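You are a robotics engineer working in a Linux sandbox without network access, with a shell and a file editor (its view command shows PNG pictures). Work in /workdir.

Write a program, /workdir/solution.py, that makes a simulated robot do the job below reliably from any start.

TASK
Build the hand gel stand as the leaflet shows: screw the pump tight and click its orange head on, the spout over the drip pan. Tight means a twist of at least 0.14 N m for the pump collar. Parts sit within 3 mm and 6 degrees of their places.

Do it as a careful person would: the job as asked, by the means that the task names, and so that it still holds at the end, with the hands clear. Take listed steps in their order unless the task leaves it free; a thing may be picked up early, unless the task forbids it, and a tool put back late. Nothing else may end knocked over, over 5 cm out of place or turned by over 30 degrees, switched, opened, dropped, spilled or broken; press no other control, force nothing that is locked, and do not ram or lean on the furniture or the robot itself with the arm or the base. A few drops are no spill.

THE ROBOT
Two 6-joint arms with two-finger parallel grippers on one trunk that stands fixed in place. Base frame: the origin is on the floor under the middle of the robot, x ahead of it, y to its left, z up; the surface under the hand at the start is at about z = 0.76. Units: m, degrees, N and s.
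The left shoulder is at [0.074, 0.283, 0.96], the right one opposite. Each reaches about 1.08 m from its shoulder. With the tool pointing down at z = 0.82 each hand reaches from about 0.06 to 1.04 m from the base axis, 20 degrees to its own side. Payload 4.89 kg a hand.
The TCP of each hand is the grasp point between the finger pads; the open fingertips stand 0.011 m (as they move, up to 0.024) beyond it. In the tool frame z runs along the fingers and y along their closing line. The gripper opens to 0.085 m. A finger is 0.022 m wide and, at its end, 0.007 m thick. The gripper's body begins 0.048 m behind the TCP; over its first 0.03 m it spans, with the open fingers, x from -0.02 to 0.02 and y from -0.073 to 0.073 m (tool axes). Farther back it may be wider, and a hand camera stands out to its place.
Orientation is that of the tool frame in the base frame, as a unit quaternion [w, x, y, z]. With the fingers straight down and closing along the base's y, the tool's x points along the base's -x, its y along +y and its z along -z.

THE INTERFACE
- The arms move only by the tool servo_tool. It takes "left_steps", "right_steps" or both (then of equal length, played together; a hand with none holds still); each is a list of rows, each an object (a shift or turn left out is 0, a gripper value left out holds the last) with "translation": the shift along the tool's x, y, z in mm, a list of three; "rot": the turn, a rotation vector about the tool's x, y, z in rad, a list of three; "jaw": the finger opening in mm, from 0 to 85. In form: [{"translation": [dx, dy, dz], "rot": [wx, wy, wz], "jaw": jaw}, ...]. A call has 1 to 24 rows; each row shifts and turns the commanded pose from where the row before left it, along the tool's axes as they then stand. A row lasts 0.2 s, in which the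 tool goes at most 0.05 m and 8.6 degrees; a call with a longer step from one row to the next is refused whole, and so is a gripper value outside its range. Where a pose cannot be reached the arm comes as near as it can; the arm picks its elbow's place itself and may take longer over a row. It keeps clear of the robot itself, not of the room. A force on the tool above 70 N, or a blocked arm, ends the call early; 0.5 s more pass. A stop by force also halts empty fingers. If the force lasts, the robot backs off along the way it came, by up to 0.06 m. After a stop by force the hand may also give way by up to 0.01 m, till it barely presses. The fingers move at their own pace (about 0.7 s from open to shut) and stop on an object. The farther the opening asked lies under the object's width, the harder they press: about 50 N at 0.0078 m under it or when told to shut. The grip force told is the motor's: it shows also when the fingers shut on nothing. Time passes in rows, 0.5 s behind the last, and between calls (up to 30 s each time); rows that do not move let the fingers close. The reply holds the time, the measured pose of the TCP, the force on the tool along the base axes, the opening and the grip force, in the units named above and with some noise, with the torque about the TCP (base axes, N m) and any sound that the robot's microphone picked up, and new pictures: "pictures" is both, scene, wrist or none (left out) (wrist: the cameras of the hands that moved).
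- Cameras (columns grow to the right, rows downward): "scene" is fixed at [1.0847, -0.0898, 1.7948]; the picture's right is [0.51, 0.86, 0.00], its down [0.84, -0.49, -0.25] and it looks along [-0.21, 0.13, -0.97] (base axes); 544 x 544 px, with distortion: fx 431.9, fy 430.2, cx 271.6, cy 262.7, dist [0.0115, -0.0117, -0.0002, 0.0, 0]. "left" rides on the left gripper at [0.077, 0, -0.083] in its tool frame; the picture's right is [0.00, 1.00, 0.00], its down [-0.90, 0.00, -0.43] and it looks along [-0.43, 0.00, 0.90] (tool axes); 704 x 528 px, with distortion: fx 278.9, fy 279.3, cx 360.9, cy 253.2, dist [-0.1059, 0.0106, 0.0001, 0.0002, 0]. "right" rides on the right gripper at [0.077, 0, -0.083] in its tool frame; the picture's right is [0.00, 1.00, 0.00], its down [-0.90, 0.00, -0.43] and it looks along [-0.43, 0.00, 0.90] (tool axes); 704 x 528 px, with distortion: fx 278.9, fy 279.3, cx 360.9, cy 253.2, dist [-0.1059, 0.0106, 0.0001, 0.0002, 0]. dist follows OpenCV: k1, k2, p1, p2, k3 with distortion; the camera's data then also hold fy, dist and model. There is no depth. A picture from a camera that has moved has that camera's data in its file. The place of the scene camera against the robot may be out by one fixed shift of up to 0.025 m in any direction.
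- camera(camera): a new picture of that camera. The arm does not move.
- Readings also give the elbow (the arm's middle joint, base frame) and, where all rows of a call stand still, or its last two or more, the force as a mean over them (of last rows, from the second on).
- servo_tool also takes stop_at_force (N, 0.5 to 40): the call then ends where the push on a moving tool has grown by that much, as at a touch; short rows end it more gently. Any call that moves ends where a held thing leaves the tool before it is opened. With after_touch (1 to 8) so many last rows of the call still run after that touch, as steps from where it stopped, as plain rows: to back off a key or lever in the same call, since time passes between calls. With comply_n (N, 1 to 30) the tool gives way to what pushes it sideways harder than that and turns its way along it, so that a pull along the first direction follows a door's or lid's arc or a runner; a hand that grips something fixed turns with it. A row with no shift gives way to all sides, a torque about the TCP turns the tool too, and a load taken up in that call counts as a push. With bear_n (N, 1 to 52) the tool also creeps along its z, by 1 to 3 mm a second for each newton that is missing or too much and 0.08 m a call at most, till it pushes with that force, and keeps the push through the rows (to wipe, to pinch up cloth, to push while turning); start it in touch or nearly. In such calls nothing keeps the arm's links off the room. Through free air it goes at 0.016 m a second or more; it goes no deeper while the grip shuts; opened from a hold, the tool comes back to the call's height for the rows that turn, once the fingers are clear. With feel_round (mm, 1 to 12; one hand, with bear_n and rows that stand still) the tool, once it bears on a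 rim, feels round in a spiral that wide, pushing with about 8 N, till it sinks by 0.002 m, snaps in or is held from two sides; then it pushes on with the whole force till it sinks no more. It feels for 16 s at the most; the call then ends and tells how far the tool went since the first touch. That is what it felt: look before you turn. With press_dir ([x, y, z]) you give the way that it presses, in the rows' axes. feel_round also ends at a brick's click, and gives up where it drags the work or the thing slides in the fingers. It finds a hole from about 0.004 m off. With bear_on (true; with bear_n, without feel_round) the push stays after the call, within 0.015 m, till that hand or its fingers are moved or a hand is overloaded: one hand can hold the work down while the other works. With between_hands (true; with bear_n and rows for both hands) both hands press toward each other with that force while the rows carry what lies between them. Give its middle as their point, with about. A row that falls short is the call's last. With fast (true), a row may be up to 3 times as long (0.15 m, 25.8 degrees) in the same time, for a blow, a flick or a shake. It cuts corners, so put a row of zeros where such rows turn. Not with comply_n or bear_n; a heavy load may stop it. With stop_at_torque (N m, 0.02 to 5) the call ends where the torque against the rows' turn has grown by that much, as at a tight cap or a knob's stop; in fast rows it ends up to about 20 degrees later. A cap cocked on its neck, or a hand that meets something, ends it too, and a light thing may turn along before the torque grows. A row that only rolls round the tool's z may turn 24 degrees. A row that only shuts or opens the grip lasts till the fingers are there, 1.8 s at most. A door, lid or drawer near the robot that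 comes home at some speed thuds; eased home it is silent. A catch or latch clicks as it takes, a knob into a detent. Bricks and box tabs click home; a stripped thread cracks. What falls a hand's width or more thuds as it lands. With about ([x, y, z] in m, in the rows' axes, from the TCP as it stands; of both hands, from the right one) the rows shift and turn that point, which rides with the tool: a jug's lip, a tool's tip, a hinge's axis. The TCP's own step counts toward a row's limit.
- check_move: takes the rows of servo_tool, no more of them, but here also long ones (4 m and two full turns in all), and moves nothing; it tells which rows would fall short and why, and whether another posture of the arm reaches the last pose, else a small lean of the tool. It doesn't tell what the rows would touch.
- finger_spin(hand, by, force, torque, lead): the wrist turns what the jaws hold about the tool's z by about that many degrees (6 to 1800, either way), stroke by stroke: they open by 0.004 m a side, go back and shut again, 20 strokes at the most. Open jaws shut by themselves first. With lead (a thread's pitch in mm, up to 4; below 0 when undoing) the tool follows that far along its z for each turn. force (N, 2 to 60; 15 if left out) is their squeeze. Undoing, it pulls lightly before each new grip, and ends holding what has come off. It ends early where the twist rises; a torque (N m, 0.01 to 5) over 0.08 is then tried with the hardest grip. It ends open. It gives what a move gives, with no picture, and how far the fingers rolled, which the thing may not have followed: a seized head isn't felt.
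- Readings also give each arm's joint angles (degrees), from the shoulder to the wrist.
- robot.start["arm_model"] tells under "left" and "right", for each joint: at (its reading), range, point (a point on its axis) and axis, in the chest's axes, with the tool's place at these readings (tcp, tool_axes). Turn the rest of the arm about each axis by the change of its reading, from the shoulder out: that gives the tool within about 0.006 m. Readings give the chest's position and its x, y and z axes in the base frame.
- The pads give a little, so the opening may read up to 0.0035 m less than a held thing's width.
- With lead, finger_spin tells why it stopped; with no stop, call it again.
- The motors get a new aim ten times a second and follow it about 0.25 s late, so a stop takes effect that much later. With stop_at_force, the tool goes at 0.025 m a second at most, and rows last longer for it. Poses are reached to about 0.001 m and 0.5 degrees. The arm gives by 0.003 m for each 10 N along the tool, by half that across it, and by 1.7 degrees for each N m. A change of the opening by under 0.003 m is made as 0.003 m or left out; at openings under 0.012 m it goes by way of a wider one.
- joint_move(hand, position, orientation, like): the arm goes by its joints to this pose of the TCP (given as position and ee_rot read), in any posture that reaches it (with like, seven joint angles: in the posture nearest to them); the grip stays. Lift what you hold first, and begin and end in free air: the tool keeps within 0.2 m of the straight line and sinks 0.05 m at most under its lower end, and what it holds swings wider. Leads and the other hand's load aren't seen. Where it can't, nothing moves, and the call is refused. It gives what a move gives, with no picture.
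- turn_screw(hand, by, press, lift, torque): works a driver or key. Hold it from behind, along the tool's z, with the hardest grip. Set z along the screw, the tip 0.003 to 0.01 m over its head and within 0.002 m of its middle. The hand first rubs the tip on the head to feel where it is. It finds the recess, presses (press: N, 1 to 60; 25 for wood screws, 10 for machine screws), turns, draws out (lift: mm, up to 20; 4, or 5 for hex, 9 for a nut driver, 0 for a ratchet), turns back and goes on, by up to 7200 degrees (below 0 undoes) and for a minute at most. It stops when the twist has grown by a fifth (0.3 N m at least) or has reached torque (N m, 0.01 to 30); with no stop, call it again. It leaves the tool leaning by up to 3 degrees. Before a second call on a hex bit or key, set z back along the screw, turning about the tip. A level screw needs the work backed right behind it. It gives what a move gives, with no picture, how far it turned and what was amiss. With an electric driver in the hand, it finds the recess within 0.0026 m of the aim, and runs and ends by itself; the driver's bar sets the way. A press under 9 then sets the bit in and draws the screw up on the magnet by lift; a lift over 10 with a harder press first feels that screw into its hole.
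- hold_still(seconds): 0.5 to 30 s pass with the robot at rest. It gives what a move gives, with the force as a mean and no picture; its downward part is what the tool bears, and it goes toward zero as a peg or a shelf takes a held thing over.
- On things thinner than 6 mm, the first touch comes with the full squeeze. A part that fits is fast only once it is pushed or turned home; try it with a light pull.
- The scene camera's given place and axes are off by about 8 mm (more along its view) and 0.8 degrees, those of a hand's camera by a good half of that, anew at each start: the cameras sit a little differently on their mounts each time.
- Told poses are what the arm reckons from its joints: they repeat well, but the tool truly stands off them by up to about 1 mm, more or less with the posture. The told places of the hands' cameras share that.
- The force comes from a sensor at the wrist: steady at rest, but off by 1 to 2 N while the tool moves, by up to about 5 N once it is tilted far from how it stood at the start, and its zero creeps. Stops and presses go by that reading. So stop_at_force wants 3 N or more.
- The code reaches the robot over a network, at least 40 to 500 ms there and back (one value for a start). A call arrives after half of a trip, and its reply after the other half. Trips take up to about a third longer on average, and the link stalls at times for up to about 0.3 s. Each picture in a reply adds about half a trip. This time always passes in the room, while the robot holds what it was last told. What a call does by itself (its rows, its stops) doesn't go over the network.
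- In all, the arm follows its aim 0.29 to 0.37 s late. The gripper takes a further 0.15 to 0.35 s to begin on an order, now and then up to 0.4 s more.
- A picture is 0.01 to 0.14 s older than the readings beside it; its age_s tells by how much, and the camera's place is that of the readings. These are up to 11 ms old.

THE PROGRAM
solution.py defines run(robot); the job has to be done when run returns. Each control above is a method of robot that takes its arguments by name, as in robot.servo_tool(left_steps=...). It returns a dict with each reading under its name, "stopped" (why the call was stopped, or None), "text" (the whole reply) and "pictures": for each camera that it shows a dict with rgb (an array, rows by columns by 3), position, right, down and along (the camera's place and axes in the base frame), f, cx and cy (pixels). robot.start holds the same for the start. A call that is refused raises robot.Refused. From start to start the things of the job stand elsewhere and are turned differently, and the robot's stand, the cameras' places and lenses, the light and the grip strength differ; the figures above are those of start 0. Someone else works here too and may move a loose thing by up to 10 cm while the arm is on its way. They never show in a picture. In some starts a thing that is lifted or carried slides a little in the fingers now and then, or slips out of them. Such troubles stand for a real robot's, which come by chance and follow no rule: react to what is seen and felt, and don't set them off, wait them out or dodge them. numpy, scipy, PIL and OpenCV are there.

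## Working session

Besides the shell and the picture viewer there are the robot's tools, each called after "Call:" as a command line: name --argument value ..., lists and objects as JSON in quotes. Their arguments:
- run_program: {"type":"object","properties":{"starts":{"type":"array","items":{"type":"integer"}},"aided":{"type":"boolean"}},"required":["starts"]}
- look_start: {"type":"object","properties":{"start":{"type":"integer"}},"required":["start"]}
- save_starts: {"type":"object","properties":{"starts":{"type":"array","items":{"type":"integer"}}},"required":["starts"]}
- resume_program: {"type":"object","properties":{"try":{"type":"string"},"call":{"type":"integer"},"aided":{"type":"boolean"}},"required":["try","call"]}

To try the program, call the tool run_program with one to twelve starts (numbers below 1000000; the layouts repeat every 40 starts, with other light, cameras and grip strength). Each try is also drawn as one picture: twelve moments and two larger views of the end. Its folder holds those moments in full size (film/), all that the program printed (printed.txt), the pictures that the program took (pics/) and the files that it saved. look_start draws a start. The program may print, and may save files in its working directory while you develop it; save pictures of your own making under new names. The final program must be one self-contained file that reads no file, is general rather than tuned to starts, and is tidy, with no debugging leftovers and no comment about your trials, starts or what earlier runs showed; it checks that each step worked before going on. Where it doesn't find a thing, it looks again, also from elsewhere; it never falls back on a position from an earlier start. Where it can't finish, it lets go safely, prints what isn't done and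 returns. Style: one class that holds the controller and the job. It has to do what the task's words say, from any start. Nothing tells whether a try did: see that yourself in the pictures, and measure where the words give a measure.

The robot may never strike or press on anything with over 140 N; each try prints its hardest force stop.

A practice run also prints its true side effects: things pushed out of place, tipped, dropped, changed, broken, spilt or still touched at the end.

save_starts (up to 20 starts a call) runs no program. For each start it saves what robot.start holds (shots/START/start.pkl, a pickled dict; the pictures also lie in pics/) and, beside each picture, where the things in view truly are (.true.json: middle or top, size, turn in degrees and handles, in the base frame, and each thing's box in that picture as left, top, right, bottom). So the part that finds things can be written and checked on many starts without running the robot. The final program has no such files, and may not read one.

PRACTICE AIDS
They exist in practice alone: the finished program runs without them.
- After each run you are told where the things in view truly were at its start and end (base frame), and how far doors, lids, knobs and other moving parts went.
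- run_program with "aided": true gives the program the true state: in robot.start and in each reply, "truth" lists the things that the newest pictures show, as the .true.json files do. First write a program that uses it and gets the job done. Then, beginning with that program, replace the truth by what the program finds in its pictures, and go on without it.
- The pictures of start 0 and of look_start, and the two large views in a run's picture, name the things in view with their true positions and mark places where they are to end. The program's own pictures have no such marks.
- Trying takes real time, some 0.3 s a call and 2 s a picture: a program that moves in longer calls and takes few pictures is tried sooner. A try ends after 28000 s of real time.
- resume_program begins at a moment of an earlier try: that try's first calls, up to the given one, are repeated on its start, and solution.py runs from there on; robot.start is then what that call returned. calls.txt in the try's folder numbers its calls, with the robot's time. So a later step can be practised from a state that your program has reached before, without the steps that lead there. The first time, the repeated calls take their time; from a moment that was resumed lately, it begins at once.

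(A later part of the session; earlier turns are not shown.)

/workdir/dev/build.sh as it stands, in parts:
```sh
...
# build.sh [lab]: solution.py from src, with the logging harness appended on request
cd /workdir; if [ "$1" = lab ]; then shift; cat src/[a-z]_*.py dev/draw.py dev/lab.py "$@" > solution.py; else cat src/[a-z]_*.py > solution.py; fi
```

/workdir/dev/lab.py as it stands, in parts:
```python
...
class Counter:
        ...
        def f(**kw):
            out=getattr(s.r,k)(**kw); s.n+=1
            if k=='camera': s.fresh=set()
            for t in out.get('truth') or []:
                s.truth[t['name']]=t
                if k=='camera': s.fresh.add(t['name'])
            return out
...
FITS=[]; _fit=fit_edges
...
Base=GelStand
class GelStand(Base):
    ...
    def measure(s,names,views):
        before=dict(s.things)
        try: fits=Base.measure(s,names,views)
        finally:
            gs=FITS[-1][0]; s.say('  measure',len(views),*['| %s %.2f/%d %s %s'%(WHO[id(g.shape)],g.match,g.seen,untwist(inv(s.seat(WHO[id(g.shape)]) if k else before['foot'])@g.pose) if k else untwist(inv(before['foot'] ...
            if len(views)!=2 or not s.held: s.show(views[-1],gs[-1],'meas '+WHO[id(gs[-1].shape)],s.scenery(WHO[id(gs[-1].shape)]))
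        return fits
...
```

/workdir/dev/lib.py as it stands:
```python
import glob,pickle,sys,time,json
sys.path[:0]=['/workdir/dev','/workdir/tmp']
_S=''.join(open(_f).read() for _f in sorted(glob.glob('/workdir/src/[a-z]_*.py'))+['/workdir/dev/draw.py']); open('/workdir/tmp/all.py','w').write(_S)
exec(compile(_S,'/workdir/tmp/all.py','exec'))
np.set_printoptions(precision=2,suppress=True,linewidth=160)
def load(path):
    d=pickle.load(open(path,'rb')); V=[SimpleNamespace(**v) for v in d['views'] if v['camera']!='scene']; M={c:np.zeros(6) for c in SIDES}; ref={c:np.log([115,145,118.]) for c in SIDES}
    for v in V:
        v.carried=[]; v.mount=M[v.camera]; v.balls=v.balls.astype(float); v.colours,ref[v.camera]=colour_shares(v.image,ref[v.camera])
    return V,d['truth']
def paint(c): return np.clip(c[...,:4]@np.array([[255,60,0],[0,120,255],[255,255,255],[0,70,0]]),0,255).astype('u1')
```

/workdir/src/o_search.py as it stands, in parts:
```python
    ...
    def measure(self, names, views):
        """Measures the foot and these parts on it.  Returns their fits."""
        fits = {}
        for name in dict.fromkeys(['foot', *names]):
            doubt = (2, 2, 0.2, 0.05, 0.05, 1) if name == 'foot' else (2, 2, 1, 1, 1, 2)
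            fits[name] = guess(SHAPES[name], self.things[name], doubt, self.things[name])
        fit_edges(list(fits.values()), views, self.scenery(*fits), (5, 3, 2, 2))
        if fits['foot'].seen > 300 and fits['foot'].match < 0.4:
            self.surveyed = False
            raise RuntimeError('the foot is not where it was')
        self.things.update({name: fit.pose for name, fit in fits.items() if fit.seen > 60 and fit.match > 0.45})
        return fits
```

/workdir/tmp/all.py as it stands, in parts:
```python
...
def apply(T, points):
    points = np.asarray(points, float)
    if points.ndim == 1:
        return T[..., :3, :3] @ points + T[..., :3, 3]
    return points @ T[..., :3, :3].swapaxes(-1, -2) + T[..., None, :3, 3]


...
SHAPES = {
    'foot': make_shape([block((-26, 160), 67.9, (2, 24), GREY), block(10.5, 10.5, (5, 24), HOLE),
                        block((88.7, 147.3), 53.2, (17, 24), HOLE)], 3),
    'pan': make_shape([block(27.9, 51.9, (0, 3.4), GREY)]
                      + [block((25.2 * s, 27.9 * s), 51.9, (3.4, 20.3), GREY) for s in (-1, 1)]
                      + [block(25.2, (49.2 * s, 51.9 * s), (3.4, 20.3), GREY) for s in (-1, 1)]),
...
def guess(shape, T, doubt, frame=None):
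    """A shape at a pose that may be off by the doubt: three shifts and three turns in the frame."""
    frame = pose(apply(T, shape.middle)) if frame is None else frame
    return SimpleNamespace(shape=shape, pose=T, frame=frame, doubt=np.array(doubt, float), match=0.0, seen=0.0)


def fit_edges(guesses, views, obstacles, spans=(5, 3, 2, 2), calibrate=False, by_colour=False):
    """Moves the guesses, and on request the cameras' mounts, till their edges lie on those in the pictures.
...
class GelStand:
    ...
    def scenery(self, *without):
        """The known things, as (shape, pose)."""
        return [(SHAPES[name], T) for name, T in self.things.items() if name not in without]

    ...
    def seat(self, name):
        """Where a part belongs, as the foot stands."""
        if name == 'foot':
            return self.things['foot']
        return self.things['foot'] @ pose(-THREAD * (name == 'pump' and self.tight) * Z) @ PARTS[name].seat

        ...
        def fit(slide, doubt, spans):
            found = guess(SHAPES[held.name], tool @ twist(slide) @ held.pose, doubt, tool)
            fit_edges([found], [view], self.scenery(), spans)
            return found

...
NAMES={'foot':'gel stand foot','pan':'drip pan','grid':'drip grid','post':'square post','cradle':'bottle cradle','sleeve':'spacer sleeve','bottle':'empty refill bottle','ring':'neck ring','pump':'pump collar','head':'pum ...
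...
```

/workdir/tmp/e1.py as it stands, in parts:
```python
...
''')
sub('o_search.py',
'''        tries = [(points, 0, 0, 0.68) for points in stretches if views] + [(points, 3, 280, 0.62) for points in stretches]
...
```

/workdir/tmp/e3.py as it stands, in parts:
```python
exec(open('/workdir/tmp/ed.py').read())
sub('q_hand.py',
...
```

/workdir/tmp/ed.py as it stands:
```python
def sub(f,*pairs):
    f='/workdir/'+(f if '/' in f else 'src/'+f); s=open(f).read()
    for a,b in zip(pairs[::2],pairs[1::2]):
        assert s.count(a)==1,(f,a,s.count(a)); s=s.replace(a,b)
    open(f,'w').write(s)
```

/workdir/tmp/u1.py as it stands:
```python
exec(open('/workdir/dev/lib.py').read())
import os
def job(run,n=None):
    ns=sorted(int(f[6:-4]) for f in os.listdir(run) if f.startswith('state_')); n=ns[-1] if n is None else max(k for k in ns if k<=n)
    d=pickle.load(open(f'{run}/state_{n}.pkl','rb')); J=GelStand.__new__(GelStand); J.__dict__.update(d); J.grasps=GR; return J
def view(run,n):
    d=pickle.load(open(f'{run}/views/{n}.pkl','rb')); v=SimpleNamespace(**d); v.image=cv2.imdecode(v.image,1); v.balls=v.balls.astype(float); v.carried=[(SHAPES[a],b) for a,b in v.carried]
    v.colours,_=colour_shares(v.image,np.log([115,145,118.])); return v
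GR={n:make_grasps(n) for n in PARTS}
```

```bash
cd /workdir && cat > tmp/h6.py <<'EOF'
exec(open('/workdir/tmp/u1.py').read())
import re
for run in sys.argv[1:]:
    ns=sorted(int(f[:-4]) for f in os.listdir(run+'/views'))
    for l in open(run+'/log.txt'):
        m=re.match(r'\[(\d+) \d+\]   measure (\d+) (.*)',l)
        if not m: continue
        n,k=int(m[1]),int(m[2]); parts=re.findall(r'\| (\w+) ([\d.]+)/(\d+)',m[3])
        if not any(float(a)<.68 and int(b)>60 for _,a,b in parts) or not k: continue
        V=[view(run,i) for i in [i for i in ns if i<=n][-k:]]; J=job(run,n); J.things=V[-1].things; J.tight=J.tight
        names=[p[0] for p in parts]
        if any(x not in J.things for x in names): continue
        def attempt(starts,spans):
            fits={x:guess(SHAPES[x],starts[x],(2,2,.2,.05,.05,1) if x=='foot' else (2,2,1,1,1,2),starts[x]) for x in names}
            fit_edges(list(fits.values()),V,J.scenery(*fits),spans); return fits
        res=[attempt(J.things,(5,3,2,2)),attempt(J.things,(8,5,3,2,2)),attempt({x:J.seat(x) for x in names},(5,3,2,2))]
        for x,a,b in parts:
            if float(a)<.68 and int(b)>60:
                t=V[-1].truth.get(NAMES[x]) or V[0].truth.get(NAMES[x])
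                print(run[5:],n,k,'held' if V[-1].held else '',x,b,*['| %.2f %s'%(r[x].match,'%.1f'%norm((apply(r[x].pose,SHAPES[x].middle)-1000*np.array(t['centre']))[:2]) if t else '?') for r in res],flush=True)
EOF
export OMP_NUM_THREADS=1 OPENBLAS_NUM_THREADS=1; (python tmp/h6.py runs/044_* > tmp/a1.txt 2>&1 & python tmp/h6.py runs/043_* runs/042_* > tmp/a2.txt 2>&1; wait); cat tmp/a1.txt tmp/a2.txt | cut -c1-100
```

```text
044_start13 306 2 held bottle 452 | 0.67 0.2 | 0.67 0.2 | 0.68 0.2
044_start13 308 3 held bottle 509 | 0.67 0.2 | 0.67 0.2 | 0.67 0.2
044_start15 369 2  bottle 923 | 0.24 10.4 | 0.24 10.6 | 0.23 13.1
044_start15 556 2  pump 451 | 0.59 0.5 | 0.74 0.1 | 0.74 0.2
044_start15 684 3  bottle 1006 | 0.62 0.5 | 0.80 0.4 | 0.77 0.4
044_start21 430 2  pump 450 | 0.27 4.2 | 0.58 2.2 | 0.73 1.1
044_start21 702 2 held foot 164 | 0.64 1.0 | 0.63 0.9 | 0.64 1.0
044_start22 617 3  bottle 1101 | 0.55 2.3 | 0.77 0.5 | 0.83 0.5
044_start26 310 2 held bottle 719 | 0.66 1.4 | 0.66 1.4 | 0.66 1.5
044_start26 312 3 held bottle 882 | 0.68 1.5 | 0.67 1.5 | 0.64 1.2
044_start26 326 2  foot 620 | 0.67 1.0 | 0.79 1.6 | 0.68 1.0
044_start26 370 2 held foot 69 | 0.67 2.1 | 0.66 1.6 | 0.68 2.1
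044_start26 508 3  bottle 832 | 0.56 2.2 | 0.69 0.9 | 0.72 0.8
044_start4 285 2  bottle 1087 | 0.27 2.1 | 0.27 2.3 | 0.26 7.1
044_start4 580 2  foot 531 | 0.62 0.5 | 0.62 0.5 | 0.62 0.5
044_start5 445 2  foot 577 | 0.79 1.3 | 0.68 1.0 | 0.79 1.3
044_start6 128 2  grid 2082 | 0.56 0.9 | 0.58 0.9 | 0.71 0.7
044_start6 243 3 held foot 250 | 0.66 1.7 | 0.66 1.7 | 0.67 1.7
044_start6 291 2  bottle 1067 | 0.40 1.4 | 0.63 1.0 | 0.81 0.7
044_start6 307 2 held bottle 491 | 0.67 1.2 | 0.67 1.2 | 0.67 1.2
044_start6 569 3  bottle 919 | 0.51 1.9 | 0.59 1.0 | 0.81 0.5
044_start9 120 2  grid 1988 | 0.65 1.1 | 0.65 1.1 | 0.65 1.1
044_start9 482 2  foot 539 | 0.63 0.5 | 0.63 0.5 | 0.64 0.4
044_start9 508 2  head 415 | 0.54 0.9 | 0.79 0.5 | 0.79 0.4
043_start20 304 2 held post 389 | 0.53 1.4 | 0.78 0.7 | 0.76 0.8
043_start22 517 2  head 429 | 0.40 1.0 | 0.44 0.1 | 0.35 2.5
043_start22 545 2  head 406 | 0.33 1.2 | 0.39 1.2 | 0.59 1.6
043_start26 459 2 held foot 1006 | 0.13 47.2 | 0.13 47.2 | 0.13 47.2
043_start26 486 2 held foot 634 | 0.07 47.8 | 0.07 47.9 | 0.07 47.8
043_start26 510 2 held foot 635 | 0.06 47.9 | 0.07 48.6 | 0.06 47.9
043_start26 604 2 held foot 1005 | 0.12 47.2 | 0.13 47.3 | 0.12 47.2
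043_start26 650 2 held foot 996 | 0.13 47.6 | 0.12 47.7 | 0.13 47.6
043_start32 266 2  bottle 1014 | 0.28 79.2 | 0.29 79.2 | 0.28 79.2
043_start35 348 2  foot 637 | 0.65 1.2 | 0.61 1.7 | 0.67 1.2
043_start38 472 2 held bottle 498 | 0.55 0.8 | 0.58 0.2 | 0.70 0.2
043_start38 474 3 held bottle 667 | 0.60 0.6 | 0.71 0.5 | 0.71 0.4
043_start38 496 2  pump 456 | 0.53 0.3 | 0.75 0.7 | 0.76 0.6
043_start38 507 3  bottle 958 | 0.57 1.3 | 0.69 1.3 | 0.41 2.1
043_start38 608 2 held foot 481 | 0.66 0.3 | 0.65 0.2 | 0.66 0.3
043_start38 610 3 held foot 759 | 0.66 0.2 | 0.66 0.1 | 0.66 0.2
043_start41 312 2  grid 1963 | 0.66 0.6 | 0.66 0.7 | 0.66 0.6
043_start41 561 2  bottle 928 | 0.50 0.4 | 0.73 0.5 | 0.39 1.6
043_start52 259 3 held post 416 | 0.67 0.4 | 0.66 0.5 | 0.66 0.4
043_start7 481 2  foot 528 | 0.59 0.9 | 0.59 0.9 | 0.59 1.0
042_start0 229 3 held foot 766 | 0.68 0.7 | 0.66 0.3 | 0.68 0.7
042_start0 314 2  bottle 852 | 0.55 1.4 | 0.62 1.2 | 0.67 0.6
042_start1 121 2 held foot 880 | 0.52 1.1 | 0.74 0.9 | 0.52 1.1
042_start1 334 2 held foot 279 | 0.53 3.2 | 0.87 0.7 | 0.53 3.2
042_start1 347 2  bottle 1017 | 0.63 0.6 | 0.79 0.4 | 0.60 0.5
042_start11 390 2  bottle 1036 | 0.67 0.5 | 0.71 0.4 | 0.43 1.6
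042_start12 508 2 held post 197 | 0.64 0.4 | 0.65 0.5 | 0.69 1.2
042_start12 543 2 held foot 88 | 0.76 1.3 | 0.66 0.2 | 0.74 1.2
042_start12 545 3 held foot 123 | 0.69 1.5 | 0.64 1.3 | 0.66 1.2
042_start25 253 2  bottle 1067 | 0.63 0.7 | 0.83 0.4 | 0.83 0.4
042_start28 354 2 held bottle 593 | 0.66 0.6 | 0.66 0.6 | 0.70 1.1
042_start31 126 2  pan 1201 | 0.53 3.2 | 0.54 3.2 | 0.53 3.2
042_start31 165 2 held pan 885 | 0.49 2.5 | 0.49 2.5 | 0.41 3.2
042_start31 167 3 held pan 1068 | 0.51 2.6 | 0.50 2.8 | 0.48 2.6
042_start31 261 2 held pan 864 | 0.54 0.7 | 0.81 1.0 | 0.55 0.3
042_start31 263 3 held pan 1048 | 0.55 0.5 | 0.82 1.0 | 0.56 0.5
042_start31 335 2 held pan 1328 | 0.54 0.9 | 0.49 1.0 | 0.45 0.9
042_start31 337 3 held pan 1544 | 0.52 0.7 | 0.51 0.8 | 0.47 0.5
042_start31 359 2  grid 2012 | 0.60 0.2 | 0.60 0.1 | 0.50 0.6
042_start31 387 2 held pan 838 | 0.37 1.8 | 0.83 0.8 | 0.34 1.5
042_start31 389 3 held pan 1016 | 0.42 2.0 | 0.78 0.6 | 0.40 1.0
042_start31 615 2  sleeve 426 | 0.57 0.7 | 0.79 0.7 | 0.79 0.8
```

```bash
cd /workdir && cat > tmp/e4.py <<'EOF'
exec(open('/workdir/tmp/ed.py').read())
sub('o_search.py',
'''        fits = {}
        for name in dict.fromkeys(['foot', *names]):
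            doubt = (2, 2, 0.2, 0.05, 0.05, 1) if name == 'foot' else (2, 2, 1, 1, 1, 2)
            fits[name] = guess(SHAPES[name], self.things[name], doubt, self.things[name])
        fit_edges(list(fits.values()), views, self.scenery(*fits), (5, 3, 2, 2))
''','''        def attempt(place, spans):
            found = {}
            for name in dict.fromkeys(['foot', *names]):
                doubt = (2, 2, 0.2, 0.05, 0.05, 1) if name == 'foot' else (2, 2, 1, 1, 1, 2)
                found[name] = guess(SHAPES[name], place(name), doubt, place(name))
            fit_edges(list(found.values()), views, self.scenery(*found), spans)
            return found

        fits = attempt(self.things.get, (5, 3, 2, 2))
        if any(fit.seen > 60 and fit.match < 0.68 for fit in fits.values()):
            fits = max(fits, attempt(self.things.get, (8, 5, 3, 2, 2)), attempt(self.seat, (5, 3, 2, 2)),
                       key=lambda found: sum(map(evidence, found.values())))
''')
sub('dev/lab.py',
'''        try: fits=Base.measure(s,names,views)
        finally:
            gs=FITS[-1][0];''','''        fits=None
        try: fits=Base.measure(s,names,views)
        finally:
            gs=list(fits.values()) if fits else FITS[-1][0];''',
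"""            if len(views)!=2 or not s.held: s.show""","""            if views and (len(views)!=2 or not s.held): s.show""")
EOF
python tmp/e4.py; ls dev/resume.txt; dev/build.sh lab; awk 'length>120{print FILENAME": "FNR": "length}' src/*.py
```

```text
ls: cannot access 'dev/resume.txt': No such file or directory
```

Call:
run_program --starts '[102,107,109,112,113,114,115,116,117,118,119,120]' --aided true

```text
start 102: the program ran to its end; ended at 974 s after 378 calls; force stops 1, the hardest at 85 N; side effects: gs grid is still touched; picture: runs/049_start102/film.png
truly, at the start (base frame, m): drip pan middle [0.569, 0.21, 0.781], turned -176.0 degrees; drip grid middle [0.744, 0.275, 0.785], turned -12.0 degrees; square post middle [0.805, 0.13, 0.866], turned -90.0 degrees; bottle cradle middle [0.594, 0.126, 0.786], turned -99.0 degrees; spacer sleeve middle [0.912, 0.281, 0.774], turned -87.0 degrees; empty refill bottle middle [0.912, -0.221, 0.788], turned 126.0 degrees; neck ring middle [0.666, -0.282, 0.781], turned 150.0 degrees; hand gel sign middle [0.805, -0.285, 0.816], turned -90.0 degrees; pump collar middle [0.731, 0.118, 0.788], turned 161.0 degrees; pump head middle [0.521, -0.131, 0.769], turned -35.0 degrees; wet wipe pack middle [0.602, 0.509, 0.836], turned -7.0 degrees; gel stand foot middle [0.693, -0.02, 0.783], turned -90.0 degrees; wet wipe pack middle [0.692, 0.565, 0.876], turned -87.0 degrees; wet wipe pack middle [0.708, 0.462, 0.785], turned -4.0 degrees; green parts board middle [0.71, -0.02, 0.808], turned -90.0 degrees; travel wipe sachet middle [0.453, 0.538, 0.815], turned -78.0 degrees
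truly, at the end (base frame, m): drip pan middle [0.641, -0.019, 0.798], turned -90.0 degrees; drip grid middle [0.64, -0.018, 0.806], turned -90.0 degrees; square post middle [0.76, -0.02, 0.871], turned -90.0 degrees; bottle cradle middle [0.725, -0.019, 0.81], turned -92.0 degrees; spacer sleeve middle [0.76, -0.02, 0.853], turned -91.0 degrees; empty refill bottle middle [0.704, -0.018, 0.85], turned 88.0 degrees; neck ring middle [0.727, -0.019, 0.891], turned -92.0 degrees; hand gel sign middle [0.805, -0.285, 0.816], turned -90.0 degrees; pump collar middle [0.887, -0.085, 0.793], turned -94.0 degrees; pump head middle [0.521, -0.131, 0.769], turned -35.0 degrees; gel stand foot middle [0.693, -0.02, 0.783], turned -90.0 degrees; green parts board middle [0.71, -0.02, 0.808], turned -90.0 degrees; gel stand leaflet middle [1.015, 0.039, 0.893], turned -87.0 degrees
truly, parts that move: kitchen scale tare button slides from 0 (shut) to 2 (open) mm: -0 at the start, -0 to -0 on the way, -0 at the end
At the pump: the left arm did not get through: None.
At the pump: the left arm did not get through: None.
At the pump: the left arm did not get through: None.
At the pump: the left arm did not get through: None.
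At the pump: the left arm did not get through: None.
At the pump: the left arm did not get through: None.
At the pump: the left arm did not get through: None.
At the pump: the left arm did not get through: None.
At the pump: the left arm did not get through: None.
At the pump: the left arm did not get through: None.
At the pump: the left arm did not get through: None.
At the pump: the left arm did not get through: None.
At the pump: the left arm did not get through: None.
At the pump: the left arm did not get through: None.
Stopped: the pump could not be fitted.
Not fitted: pump, head, sign.

start 107: the program ran to its end; ended at 1502 s after 532 calls; force stops 0; side effects: none; picture: runs/049_start107/film.png
truly, at the start (base frame, m): drip pan middle [0.666, 0.236, 0.781], turned 87.0 degrees; drip grid middle [0.758, 0.34, 0.78], turned 94.0 degrees; square post middle [0.855, 0.18, 0.866], turned -90.0 degrees; bottle cradle middle [0.563, 0.037, 0.78], turned 161.0 degrees; spacer sleeve middle [0.933, 0.329, 0.788], turned -21.0 degrees; empty refill bottle middle [0.74, -0.091, 0.826], turned -177.0 degrees; neck ring middle [0.7, -0.274, 0.781], turned -179.0 degrees; hand gel sign middle [0.873, -0.168, 0.816], turned -142.0 degrees; pump collar middle [0.885, -0.049, 0.788], turned -88.0 degrees; pump head middle [0.569, -0.1, 0.769], turned -30.0 degrees; wet wipe pack middle [0.652, 0.559, 0.836], turned -7.0 degrees; wet wipe pack middle [0.484, 0.538, 0.785], turned -40.0 degrees; wet wipe pack middle [0.758, 0.512, 0.785], turned -4.0 degrees; travel wipe sachet middle [0.503, 0.588, 0.815], turned -78.0 degrees; wet wipe pack middle [0.742, 0.615, 0.876], turned -87.0 degrees; gel stand foot middle [0.743, 0.03, 0.783], turned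 -90.0 degrees
truly, at the end (base frame, m): drip pan middle [0.692, 0.03, 0.798], turned 90.0 degrees; drip grid middle [0.692, 0.03, 0.806], turned -89.0 degrees; square post middle [0.81, 0.03, 0.871], turned -90.0 degrees; bottle cradle middle [0.775, 0.03, 0.81], turned -91.0 degrees; spacer sleeve middle [0.81, 0.03, 0.853], turned -91.0 degrees; empty refill bottle middle [0.754, 0.03, 0.85], turned 179.0 degrees; neck ring middle [0.778, 0.03, 0.891], turned -90.0 degrees; hand gel sign middle [0.81, 0.03, 0.989], turned -90.0 degrees; pump collar middle [0.754, 0.03, 0.871], turned -149.0 degrees; pump head middle [0.736, 0.03, 0.931], turned -91.0 degrees; travel wipe sachet middle [0.503, 0.588, 0.815], turned -78.0 degrees; wet wipe pack middle [0.484, 0.538, 0.785], turned -40.0 degrees; wet wipe pack middle [0.652, 0.559, 0.836], turned -7.0 degrees
truly, parts that move: kitchen scale tare button slides from 0 (shut) to 2 (open) mm: -0 at the start, -0 to -0 on the way, -0 at the end
All parts of the stand are fitted.

start 109: the program ran to its end; ended at 2082 s after 643 calls; force stops 0; side effects: none; picture: runs/049_start109/film.png
truly, at the start (base frame, m): drip pan middle [0.918, -0.364, 0.778], turned -26.0 degrees; drip grid middle [0.661, -0.462, 0.78], turned 42.0 degrees; square post middle [0.645, -0.28, 0.866], turned 90.0 degrees; bottle cradle middle [0.797, -0.485, 0.782], turned -108.0 degrees; spacer sleeve middle [0.646, -0.336, 0.799], turned -24.0 degrees; empty refill bottle middle [0.75, 0.287, 0.802], turned -97.0 degrees; neck ring middle [0.855, 0.094, 0.781], turned 103.0 degrees; hand gel sign middle [0.566, 0.087, 0.805], turned 99.0 degrees; pump collar middle [0.579, -0.081, 0.777], turned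 0.0 degrees; pump head middle [0.896, -0.019, 0.78], turned 117.0 degrees; gel stand leaflet middle [0.42, -0.09, 0.893], turned 90.0 degrees; wet wipe pack middle [0.758, -0.715, 0.876], turned 93.0 degrees; wet wipe pack middle [0.742, -0.612, 0.785], turned 176.0 degrees; wet wipe pack middle [0.848, -0.659, 0.836], turned 173.0 degrees; wet wipe pack middle [0.637, -0.768, 0.834], turned 2.0 degrees; wet wipe pack middle [0.599, -0.786, 0.785], turned -111.0 degrees
truly, at the end (base frame, m): drip pan middle [0.807, -0.13, 0.798], turned -90.0 degrees; drip grid middle [0.807, -0.131, 0.806], turned 90.0 degrees; square post middle [0.645, -0.28, 0.866], turned 91.0 degrees; bottle cradle middle [0.797, -0.485, 0.782], turned -108.0 degrees; spacer sleeve middle [0.646, -0.336, 0.799], turned -24.0 degrees; empty refill bottle middle [0.75, 0.287, 0.802], turned -97.0 degrees; neck ring middle [0.855, 0.094, 0.781], turned 103.0 degrees; hand gel sign middle [0.566, 0.087, 0.805], turned 99.0 degrees; pump collar middle [0.579, -0.081, 0.777], turned 0.0 degrees; pump head middle [0.896, -0.019, 0.78], turned 117.0 degrees; spray bottle middle [0.37, 0.59, 0.895], turned -70.0 degrees; sponge middle [0.53, 0.58, 0.776]
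truly, parts that move: kitchen scale tare button slides from 0 (shut) to 2 (open) mm: -0 at the start, -0 to -0 on the way, -0 at the end; spray bottle trigger turns from 0 (shut) to 20 (open) degrees: -0 at the start, -0 to -0 on the way, -0 at the end
At the post: the post is not in the hand.
At the post: the post is not in the hand.
At the post: the left arm did not get through: None.
At the post: not found: post.
At the post: not found: post.
At the post: not found: post.
At the post: not found: post.
At the post: not found: post.
At the post: not found: post.
At the post: not found: post.
At the post: not found: post.
At the post: not found: post.
At the post: not found: post.
At the post: not found: post.
Stopped: the post could not be fitted.
Not fitted: post, cradle, sleeve, bottle, ring, pump, head, sign.

start 112: the program ran to its end; ended at 1473 s after 601 calls; force stops 0; side effects: none; picture: runs/049_start112/film.png
truly, at the start (base frame, m): drip pan middle [0.903, -0.324, 0.78], turned 175.0 degrees; drip grid middle [0.729, -0.35, 0.78], turned 86.0 degrees; square post middle [0.645, -0.18, 0.866], turned 90.0 degrees; bottle cradle middle [0.825, -0.157, 0.786], turned 85.0 degrees; spacer sleeve middle [0.652, -0.236, 0.799], turned -15.0 degrees; empty refill bottle middle [0.688, 0.391, 0.802], turned -90.0 degrees; neck ring middle [0.785, 0.294, 0.781], turned -83.0 degrees; hand gel sign middle [0.598, 0.225, 0.816], turned -21.0 degrees; pump collar middle [0.626, -0.008, 0.788], turned -71.0 degrees; pump head middle [0.892, -0.061, 0.78], turned 172.0 degrees; gel stand leaflet middle [0.427, -0.056, 0.893], turned 85.0 degrees; green parts board middle [0.74, -0.03, 0.808], turned 90.0 degrees; gel stand foot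 middle [0.757, -0.03, 0.783], turned 90.0 degrees; kitchen scale middle [0.71, 0.45, 0.769], turned 90.0 degrees; wet wipe pack middle [0.742, -0.512, 0.785], turned 176.0 degrees; wet wipe pack middle [0.758, -0.615, 0.876], turned 93.0 degrees
truly, at the end (base frame, m): drip pan middle [0.808, -0.03, 0.798], turned 90.0 degrees; drip grid middle [0.808, -0.03, 0.806], turned -90.0 degrees; square post middle [0.69, -0.03, 0.871], turned 89.0 degrees; bottle cradle middle [0.724, -0.03, 0.81], turned 89.0 degrees; spacer sleeve middle [0.69, -0.03, 0.853], turned 90.0 degrees; empty refill bottle middle [0.746, -0.03, 0.85], turned 88.0 degrees; neck ring middle [0.723, -0.03, 0.891], turned 89.0 degrees; hand gel sign middle [0.69, -0.03, 0.989], turned -90.0 degrees; pump collar middle [0.746, -0.03, 0.871], turned 134.0 degrees; pump head middle [0.764, -0.03, 0.931], turned 89.0 degrees; spray bottle middle [0.37, 0.69, 0.895], turned -70.0 degrees
truly, parts that move: kitchen scale tare button slides from 0 (shut) to 2 (open) mm: -0 at the start, -0 to -0 on the way, -0 at the end
All parts of the stand are fitted.

start 113: the program ran to its end; ended at 1435 s after 533 calls; force stops 0; side effects: none; picture: runs/049_start113/film.png
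truly, at the start (base frame, m): drip pan middle [0.532, 0.238, 0.777], turned 87.0 degrees; drip grid middle [0.885, 0.201, 0.78], turned 93.0 degrees; square post middle [0.805, 0.13, 0.866], turned -90.0 degrees; bottle cradle middle [0.68, 0.288, 0.786], turned -55.0 degrees; spacer sleeve middle [0.805, 0.291, 0.799], turned 27.0 degrees; empty refill bottle middle [0.7, -0.17, 0.826], turned -86.0 degrees; neck ring middle [0.683, -0.308, 0.781], turned 163.0 degrees; hand gel sign middle [0.848, -0.259, 0.816], turned 35.0 degrees; pump collar middle [0.881, -0.025, 0.788], turned 33.0 degrees; pump head middle [0.523, -0.079, 0.769], turned 110.0 degrees; gel stand foot middle [0.693, -0.02, 0.783], turned -90.0 degrees; green parts board middle [0.71, -0.02, 0.808], turned -90.0 degrees; wet wipe pack middle [0.602, 0.509, 0.836], turned -7.0 degrees
truly, at the end (base frame, m): drip pan middle [0.642, -0.02, 0.798], turned 90.0 degrees; drip grid middle [0.641, -0.021, 0.806], turned 90.0 degrees; square post middle [0.76, -0.02, 0.871], turned -90.0 degrees; bottle cradle middle [0.726, -0.02, 0.81], turned -90.0 degrees; spacer sleeve middle [0.76, -0.02, 0.853], turned 180.0 degrees; empty refill bottle middle [0.705, -0.019, 0.85], turned -90.0 degrees; neck ring middle [0.728, -0.02, 0.891], turned -90.0 degrees; hand gel sign middle [0.76, -0.02, 0.989], turned 90.0 degrees; pump collar middle [0.705, -0.019, 0.871], turned -12.0 degrees; pump head middle [0.687, -0.019, 0.931], turned -90.0 degrees; travel wipe sachet middle [0.453, 0.538, 0.815], turned -78.0 degrees; wet wipe pack middle [0.602, 0.509, 0.836], turned -7.0 degrees; wet wipe pack middle [0.434, 0.488, 0.785], turned -40.0 degrees; wet wipe pack middle [0.597, 0.648, 0.834], turned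 -165.0 degrees; wet wipe pack middle [0.514, 0.559, 0.785], turned -37.0 degrees; wet wipe pack middle [0.692, 0.565, 0.876], turned -87.0 degrees
truly, parts that move: kitchen scale tare button slides from 0 (shut) to 2 (open) mm: -0 at the start, -0 to -0 on the way, -0 at the end
At the sleeve: the sleeve does not sit in the hand as it should.
At the sleeve: the sleeve is not in the hand.
All parts of the stand are fitted.

start 114: the program ran to its end; ended at 1380 s after 472 calls; force stops 0; side effects: none; picture: runs/049_start114/film.png
truly, at the start (base frame, m): drip pan middle [0.783, 0.225, 0.781], turned -12.0 degrees; drip grid middle [0.911, 0.32, 0.78], turned -139.0 degrees; square post middle [0.905, 0.13, 0.866], turned -90.0 degrees; bottle cradle middle [0.771, 0.109, 0.786], turned 79.0 degrees; spacer sleeve middle [0.914, 0.202, 0.799], turned -172.0 degrees; empty refill bottle middle [0.869, -0.345, 0.826], turned 74.0 degrees; neck ring middle [0.61, -0.037, 0.77], turned -148.0 degrees; hand gel sign middle [0.991, -0.054, 0.805], turned 102.0 degrees; pump collar middle [0.831, -0.266, 0.788], turned -87.0 degrees; pump head middle [0.694, -0.176, 0.78], turned 54.0 degrees; wet wipe pack middle [0.702, 0.509, 0.836], turned -7.0 degrees; wet wipe pack middle [0.534, 0.488, 0.785], turned -40.0 degrees; travel wipe sachet middle [0.553, 0.538, 0.815], turned -78.0 degrees; wet wipe pack middle [0.808, 0.462, 0.785], turned -4.0 degrees; wet wipe pack middle [0.792, 0.565, 0.876], turned -87.0 degrees; wet wipe pack middle [0.614, 0.559, 0.785], turned -37.0 degrees
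truly, at the end (base frame, m): drip pan middle [0.742, -0.02, 0.798], turned -90.0 degrees; drip grid middle [0.742, -0.02, 0.806], turned 90.0 degrees; square post middle [0.86, -0.02, 0.871], turned -91.0 degrees; bottle cradle middle [0.826, -0.02, 0.81], turned -91.0 degrees; spacer sleeve middle [0.86, -0.02, 0.853], turned 179.0 degrees; empty refill bottle middle [0.805, -0.019, 0.85], turned 89.0 degrees; neck ring middle [0.828, -0.02, 0.891], turned -91.0 degrees; hand gel sign middle [0.86, -0.02, 0.989], turned 89.0 degrees; pump collar middle [0.805, -0.019, 0.871], turned -139.0 degrees; pump head middle [0.787, -0.019, 0.931], turned -91.0 degrees; travel wipe sachet middle [0.553, 0.538, 0.815], turned -78.0 degrees; wet wipe pack middle [0.534, 0.488, 0.785], turned -40.0 degrees
truly, parts that move: kitchen scale tare button slides from 0 (shut) to 2 (open) mm: -0 at the start, -0 to -0 on the way, -0 at the end
All parts of the stand are fitted.

start 115: the program ran to its end; ended at 1648 s after 501 calls; force stops 0; side effects: none; picture: runs/049_start115/film.png
truly, at the start (base frame, m): drip pan middle [0.49, 0.246, 0.779], turned 128.0 degrees; drip grid middle [0.833, 0.144, 0.78], turned 90.0 degrees; square post middle [0.755, 0.08, 0.866], turned -90.0 degrees; bottle cradle middle [0.479, 0.063, 0.782], turned -81.0 degrees; spacer sleeve middle [0.735, 0.269, 0.799], turned 98.0 degrees; empty refill bottle middle [0.694, -0.463, 0.802], turned 90.0 degrees; neck ring middle [0.591, -0.314, 0.781], turned -91.0 degrees; hand gel sign middle [0.755, -0.335, 0.816], turned -90.0 degrees; pump collar middle [0.875, -0.249, 0.777], turned 11.0 degrees; pump head middle [0.567, -0.413, 0.78], turned 14.0 degrees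; wet wipe pack middle [0.642, 0.515, 0.876], turned -87.0 degrees; wet wipe pack middle [0.552, 0.459, 0.836], turned -7.0 degrees; wet wipe pack middle [0.658, 0.412, 0.785], turned -4.0 degrees; gel stand foot middle [0.643, -0.07, 0.783], turned -90.0 degrees; green parts board middle [0.66, -0.07, 0.808], turned -90.0 degrees; wet wipe pack middle [0.547, 0.598, 0.834], turned -165.0 degrees
truly, at the end (base frame, m): drip pan middle [0.592, -0.071, 0.798], turned 90.0 degrees; drip grid middle [0.592, -0.071, 0.806], turned -90.0 degrees; square post middle [0.71, -0.07, 0.871], turned -90.0 degrees; bottle cradle middle [0.676, -0.07, 0.81], turned -90.0 degrees; spacer sleeve middle [0.71, -0.071, 0.853], turned 90.0 degrees; empty refill bottle middle [0.654, -0.07, 0.85], turned 180.0 degrees; neck ring middle [0.71, -0.193, 0.777], turned 117.0 degrees; hand gel sign middle [0.659, -0.355, 0.816], turned 0.0 degrees; pump collar middle [0.59, 0.14, 0.788], turned -45.0 degrees; pump head middle [0.567, -0.413, 0.78], turned 14.0 degrees; travel wipe sachet middle [0.403, 0.488, 0.815], turned -78.0 degrees; wet wipe pack middle [0.547, 0.598, 0.834], turned -165.0 degrees; wet wipe pack middle [0.642, 0.515, 0.876], turned -87.0 degrees; wet wipe pack middle [0.552, 0.459, 0.836], turned -7.0 degrees; wet wipe pack middle [0.464, 0.509, 0.785], turned -37.0 degrees; travel wipe sachet middle [0.353, 0.647, 0.778], turned -114.0 degrees
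truly, parts that move: kitchen scale tare button slides from 0 (shut) to 2 (open) mm: -0 at the start, -0 to -0 on the way, -0 at the end
At the pan: the pan is not in the hand.
At the ring: the ring is not in the hand.
At the ring: room had to be made for the ring.
At the ring: room had to be made for the ring.
At the ring: room had to be made for the ring.
At the ring: room had to be made for the ring.
At the ring: there is no way to take the ring and fit it.
At the ring: there is no way to take the ring and fit it.
At the ring: there is no way to take the ring and fit it.
At the ring: there is no way to take the ring and fit it.
At the ring: there is no way to take the ring and fit it.
At the ring: there is no way to take the ring and fit it.
At the ring: there is no way to take the ring and fit it.
At the ring: there is no way to take the ring and fit it.
At the ring: there is no way to take the ring and fit it.
Stopped: the ring could not be fitted.
Not fitted: ring, pump, head, sign.

start 116: the program ran to its end; ended at 1251 s after 509 calls; force stops 0; side effects: none; picture: runs/049_start116/film.png
truly, at the start (base frame, m): drip pan middle [0.539, 0.224, 0.781], turned 94.0 degrees; drip grid middle [0.646, 0.206, 0.785], turned -152.0 degrees; square post middle [0.755, 0.18, 0.866], turned -90.0 degrees; bottle cradle middle [0.475, 0.056, 0.78], turned 16.0 degrees; spacer sleeve middle [0.792, 0.265, 0.799], turned -119.0 degrees; empty refill bottle middle [0.65, -0.12, 0.826], turned -86.0 degrees; neck ring middle [0.601, -0.227, 0.781], turned 129.0 degrees; hand gel sign middle [0.776, -0.167, 0.816], turned -172.0 degrees; pump collar middle [0.843, -0.05, 0.777], turned 108.0 degrees; pump head middle [0.523, -0.11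, 0.78], turned 145.0 degrees; wet wipe pack middle [0.552, 0.559, 0.836], turned -7.0 degrees; wet wipe pack middle [0.642, 0.615, 0.876], turned -87.0 degrees; wet wipe pack middle [0.658, 0.512, 0.785], turned -4.0 degrees; gel stand foot middle [0.643, 0.03, 0.783], turned -90.0 degrees; green parts board middle [0.66, 0.03, 0.808], turned -90.0 degrees; travel wipe sachet middle [0.403, 0.588, 0.815], turned -78.0 degrees
truly, at the end (base frame, m): drip pan middle [0.592, 0.03, 0.798], turned 90.0 degrees; drip grid middle [0.592, 0.03, 0.806], turned 90.0 degrees; square post middle [0.71, 0.03, 0.871], turned -91.0 degrees; bottle cradle middle [0.676, 0.031, 0.81], turned -92.0 degrees; spacer sleeve middle [0.71, 0.03, 0.853], turned 89.0 degrees; empty refill bottle middle [0.654, 0.033, 0.85], turned -92.0 degrees; neck ring middle [0.678, 0.031, 0.891], turned -92.0 degrees; hand gel sign middle [0.71, 0.03, 0.989], turned -90.0 degrees; pump collar middle [0.654, 0.033, 0.871], turned -166.0 degrees; pump head middle [0.637, 0.033, 0.931], turned -91.0 degrees; travel wipe sachet middle [0.403, 0.588, 0.815], turned -78.0 degrees; wet wipe pack middle [0.552, 0.559, 0.836], turned -7.0 degrees; wet wipe pack middle [0.384, 0.538, 0.785], turned -40.0 degrees; wet wipe pack middle [0.464, 0.609, 0.785], turned -37.0 degrees
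truly, parts that move: kitchen scale tare button slides from 0 (shut) to 2 (open) mm: -0 at the start, -0 to -0 on the way, -0 at the end
At the pan: the pan is not in the hand.
All parts of the stand are fitted.

start 117: the program ran to its end; ended at 1522 s after 629 calls; force stops 0; side effects: none; picture: runs/049_start117/film.png
truly, at the start (base frame, m): drip pan middle [0.9, -0.439, 0.78], turned -93.0 degrees; drip grid middle [0.567, -0.367, 0.78], turned 164.0 degrees; square post middle [0.645, -0.28, 0.866], turned 90.0 degrees; bottle cradle middle [0.805, -0.257, 0.786], turned -70.0 degrees; spacer sleeve middle [0.679, -0.451, 0.799], turned -177.0 degrees; empty refill bottle middle [0.753, 0.181, 0.826], turned -70.0 degrees; neck ring middle [0.867, 0.062, 0.781], turned -135.0 degrees; hand gel sign middle [0.554, -0.005, 0.805], turned 81.0 degrees; pump collar middle [0.598, -0.188, 0.788], turned 42.0 degrees; pump head middle [0.917, -0.222, 0.774], turned 110.0 degrees; gel stand leaflet middle [0.412, -0.1, 0.893], turned 92.0 degrees; green parts board middle [0.74, -0.13, 0.808], turned 90.0 degrees; gel stand foot middle [0.757, -0.13, 0.783], turned 90.0 degrees
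truly, at the end (base frame, m): drip pan middle [0.809, -0.129, 0.798], turned -91.0 degrees; drip grid middle [0.808, -0.129, 0.806], turned 89.0 degrees; square post middle [0.69, -0.129, 0.871], turned 89.0 degrees; bottle cradle middle [0.725, -0.129, 0.81], turned 89.0 degrees; spacer sleeve middle [0.69, -0.129, 0.853], turned 179.0 degrees; empty refill bottle middle [0.746, -0.129, 0.85], turned 89.0 degrees; neck ring middle [0.723, -0.13, 0.891], turned 89.0 degrees; hand gel sign middle [0.69, -0.129, 0.989], turned 89.0 degrees; pump collar middle [0.746, -0.129, 0.871], turned -131.0 degrees; pump head middle [0.764, -0.129, 0.93], turned 90.0 degrees; spray bottle middle [0.37, 0.59, 0.895], turned -70.0 degrees; sponge middle [0.53, 0.58, 0.776]
truly, parts that move: kitchen scale tare button slides from 0 (shut) to 2 (open) mm: -0 at the start, -0 to -0 on the way, -0 at the end; spray bottle trigger turns from 0 (shut) to 20 (open) degrees: -0 at the start, -0 to -0 on the way, -0 at the end
At the sign: the sign is not in the hand.
All parts of the stand are fitted.

start 118: the program ran to its end; ended at 1580 s after 613 calls; force stops 0; side effects: none; picture: runs/049_start118/film.png
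truly, at the start (base frame, m): drip pan middle [0.972, -0.018, 0.778], turned -143.0 degrees; drip grid middle [0.69, -0.403, 0.785], turned -152.0 degrees; square post middle [0.695, -0.23, 0.866], turned 90.0 degrees; bottle cradle middle [0.929, -0.382, 0.786], turned 69.0 degrees; spacer sleeve middle [0.581, -0.277, 0.774], turned 70.0 degrees; empty refill bottle middle [0.787, 0.037, 0.826], turned 24.0 degrees; neck ring middle [0.828, 0.249, 0.781], turned -24.0 degrees; hand gel sign middle [0.615, -0.009, 0.805], turned -70.0 degrees; pump collar middle [0.635, -0.112, 0.777], turned 35.0 degrees; pump head middle [0.93, 0.117, 0.78], turned -35.0 degrees; gel stand leaflet middle [0.455, -0.01, 0.893], turned 91.0 degrees; green parts board middle [0.79, -0.08, 0.808], turned 90.0 degrees; kitchen scale middle [0.76, 0.4, 0.769], turned 90.0 degrees; gel stand foot middle [0.807, -0.08, 0.783], turned 90.0 degrees
truly, at the end (base frame, m): drip pan middle [0.859, -0.079, 0.798], turned -90.0 degrees; drip grid middle [0.858, -0.079, 0.806], turned -90.0 degrees; square post middle [0.74, -0.08, 0.871], turned 90.0 degrees; bottle cradle middle [0.775, -0.079, 0.81], turned 90.0 degrees; spacer sleeve middle [0.74, -0.08, 0.853], turned -180.0 degrees; empty refill bottle middle [0.796, -0.08, 0.85], turned -2.0 degrees; neck ring middle [0.772, -0.08, 0.891], turned 90.0 degrees; hand gel sign middle [0.74, -0.08, 0.989], turned -90.0 degrees; pump collar middle [0.796, -0.08, 0.871], turned -94.0 degrees; pump head middle [0.814, -0.08, 0.93], turned 90.0 degrees; spray bottle middle [0.42, 0.64, 0.895], turned -70.0 degrees
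truly, parts that move: kitchen scale tare button slides from 0 (shut) to 2 (open) mm: -0 at the start, -0 to -0 on the way, -0 at the end
All parts of the stand are fitted.

start 119: the program ran to its end; ended at 1691 s after 665 calls; force stops 0; side effects: none; picture: runs/049_start119/film.png
truly, at the start (base frame, m): drip pan middle [0.857, -0.254, 0.781], turned -23.0 degrees; drip grid middle [0.694, -0.312, 0.785], turned -173.0 degrees; square post middle [0.695, -0.18, 0.866], turned 90.0 degrees; bottle cradle middle [0.981, -0.145, 0.781], turned 88.0 degrees; spacer sleeve middle [0.79, -0.158, 0.799], turned 138.0 degrees; empty refill bottle middle [0.578, 0.235, 0.784], turned -50.0 degrees; neck ring middle [0.879, 0.28, 0.781], turned -132.0 degrees; hand gel sign middle [0.587, 0.115, 0.771], turned -85.0 degrees; pump collar middle [0.726, 0.098, 0.788], turned 31.0 degrees; pump head middle [0.988, 0.074, 0.769], turned 10.0 degrees; gel stand leaflet middle [0.445, 0.026, 0.893], turned 93.0 degrees; kitchen scale middle [0.76, 0.45, 0.769], turned 90.0 degrees
truly, at the end (base frame, m): drip pan middle [0.857, -0.03, 0.798], turned -90.0 degrees; drip grid middle [0.857, -0.03, 0.806], turned -90.0 degrees; square post middle [0.74, -0.03, 0.871], turned 90.0 degrees; bottle cradle middle [0.774, -0.03, 0.81], turned 89.0 degrees; spacer sleeve middle [0.74, -0.03, 0.853], turned 90.0 degrees; empty refill bottle middle [0.796, -0.03, 0.85], turned -91.0 degrees; neck ring middle [0.772, -0.03, 0.891], turned 90.0 degrees; hand gel sign middle [0.74, -0.03, 0.989], turned 90.0 degrees; pump collar middle [0.796, -0.03, 0.871], turned -124.0 degrees; pump head middle [0.814, -0.03, 0.931], turned 90.0 degrees
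truly, parts that move: kitchen scale tare button slides from 0 (shut) to 2 (open) mm: -0 at the start, -0 to -0 on the way, -0 at the end
At the head: room had to be made for the head.
All parts of the stand are fitted.

start 120: the program ran to its end; ended at 1746 s after 626 calls; force stops 0; side effects: none; picture: runs/049_start120/film.png
truly, at the start (base frame, m): drip pan middle [0.968, -0.139, 0.777], turned -96.0 degrees; drip grid middle [0.802, -0.284, 0.78], turned -129.0 degrees; square post middle [0.695, -0.08, 0.866], turned 90.0 degrees; bottle cradle middle [0.852, -0.089, 0.786], turned -122.0 degrees; spacer sleeve middle [0.597, -0.189, 0.774], turned -108.0 degrees; empty refill bottle middle [0.802, 0.277, 0.826], turned -63.0 degrees; neck ring middle [0.866, 0.396, 0.781], turned 100.0 degrees; hand gel sign middle [0.642, 0.334, 0.816], turned -113.0 degrees; pump collar middle [0.63, 0.186, 0.777], turned -42.0 degrees; pump head middle [0.989, 0.151, 0.769], turned -119.0 degrees; gel stand leaflet middle [0.461, 0.124, 0.893], turned 91.0 degrees; wet wipe pack middle [0.792, -0.412, 0.785], turned 176.0 degrees; wet wipe pack middle [0.808, -0.515, 0.876], turned 93.0 degrees; wet wipe pack middle [0.687, -0.568, 0.834], turned 2.0 degrees; wet wipe pack middle [0.898, -0.459, 0.836], turned 173.0 degrees; gel stand foot middle [0.807, 0.07, 0.783], turned 90.0 degrees
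truly, at the end (base frame, m): drip pan middle [0.858, 0.07, 0.798], turned -90.0 degrees; drip grid middle [0.858, 0.071, 0.806], turned 90.0 degrees; square post middle [0.74, 0.07, 0.871], turned 89.0 degrees; bottle cradle middle [0.775, 0.069, 0.81], turned 88.0 degrees; spacer sleeve middle [0.74, 0.07, 0.853], turned 0.0 degrees; empty refill bottle middle [0.797, 0.069, 0.85], turned -92.0 degrees; neck ring middle [0.773, 0.07, 0.891], turned 90.0 degrees; hand gel sign middle [0.74, 0.07, 0.989], turned 90.0 degrees; pump collar middle [0.797, 0.069, 0.871], turned 46.0 degrees; pump head middle [0.814, 0.069, 0.931], turned 90.0 degrees; spray bottle middle [0.42, 0.79, 0.895], turned -70.0 degrees
truly, parts that move: kitchen scale tare button slides from 0 (shut) to 2 (open) mm: -0 at the start, -0 to -0 on the way, -0 at the end
At the head: the head is not in the hand.
All parts of the stand are fitted.
```

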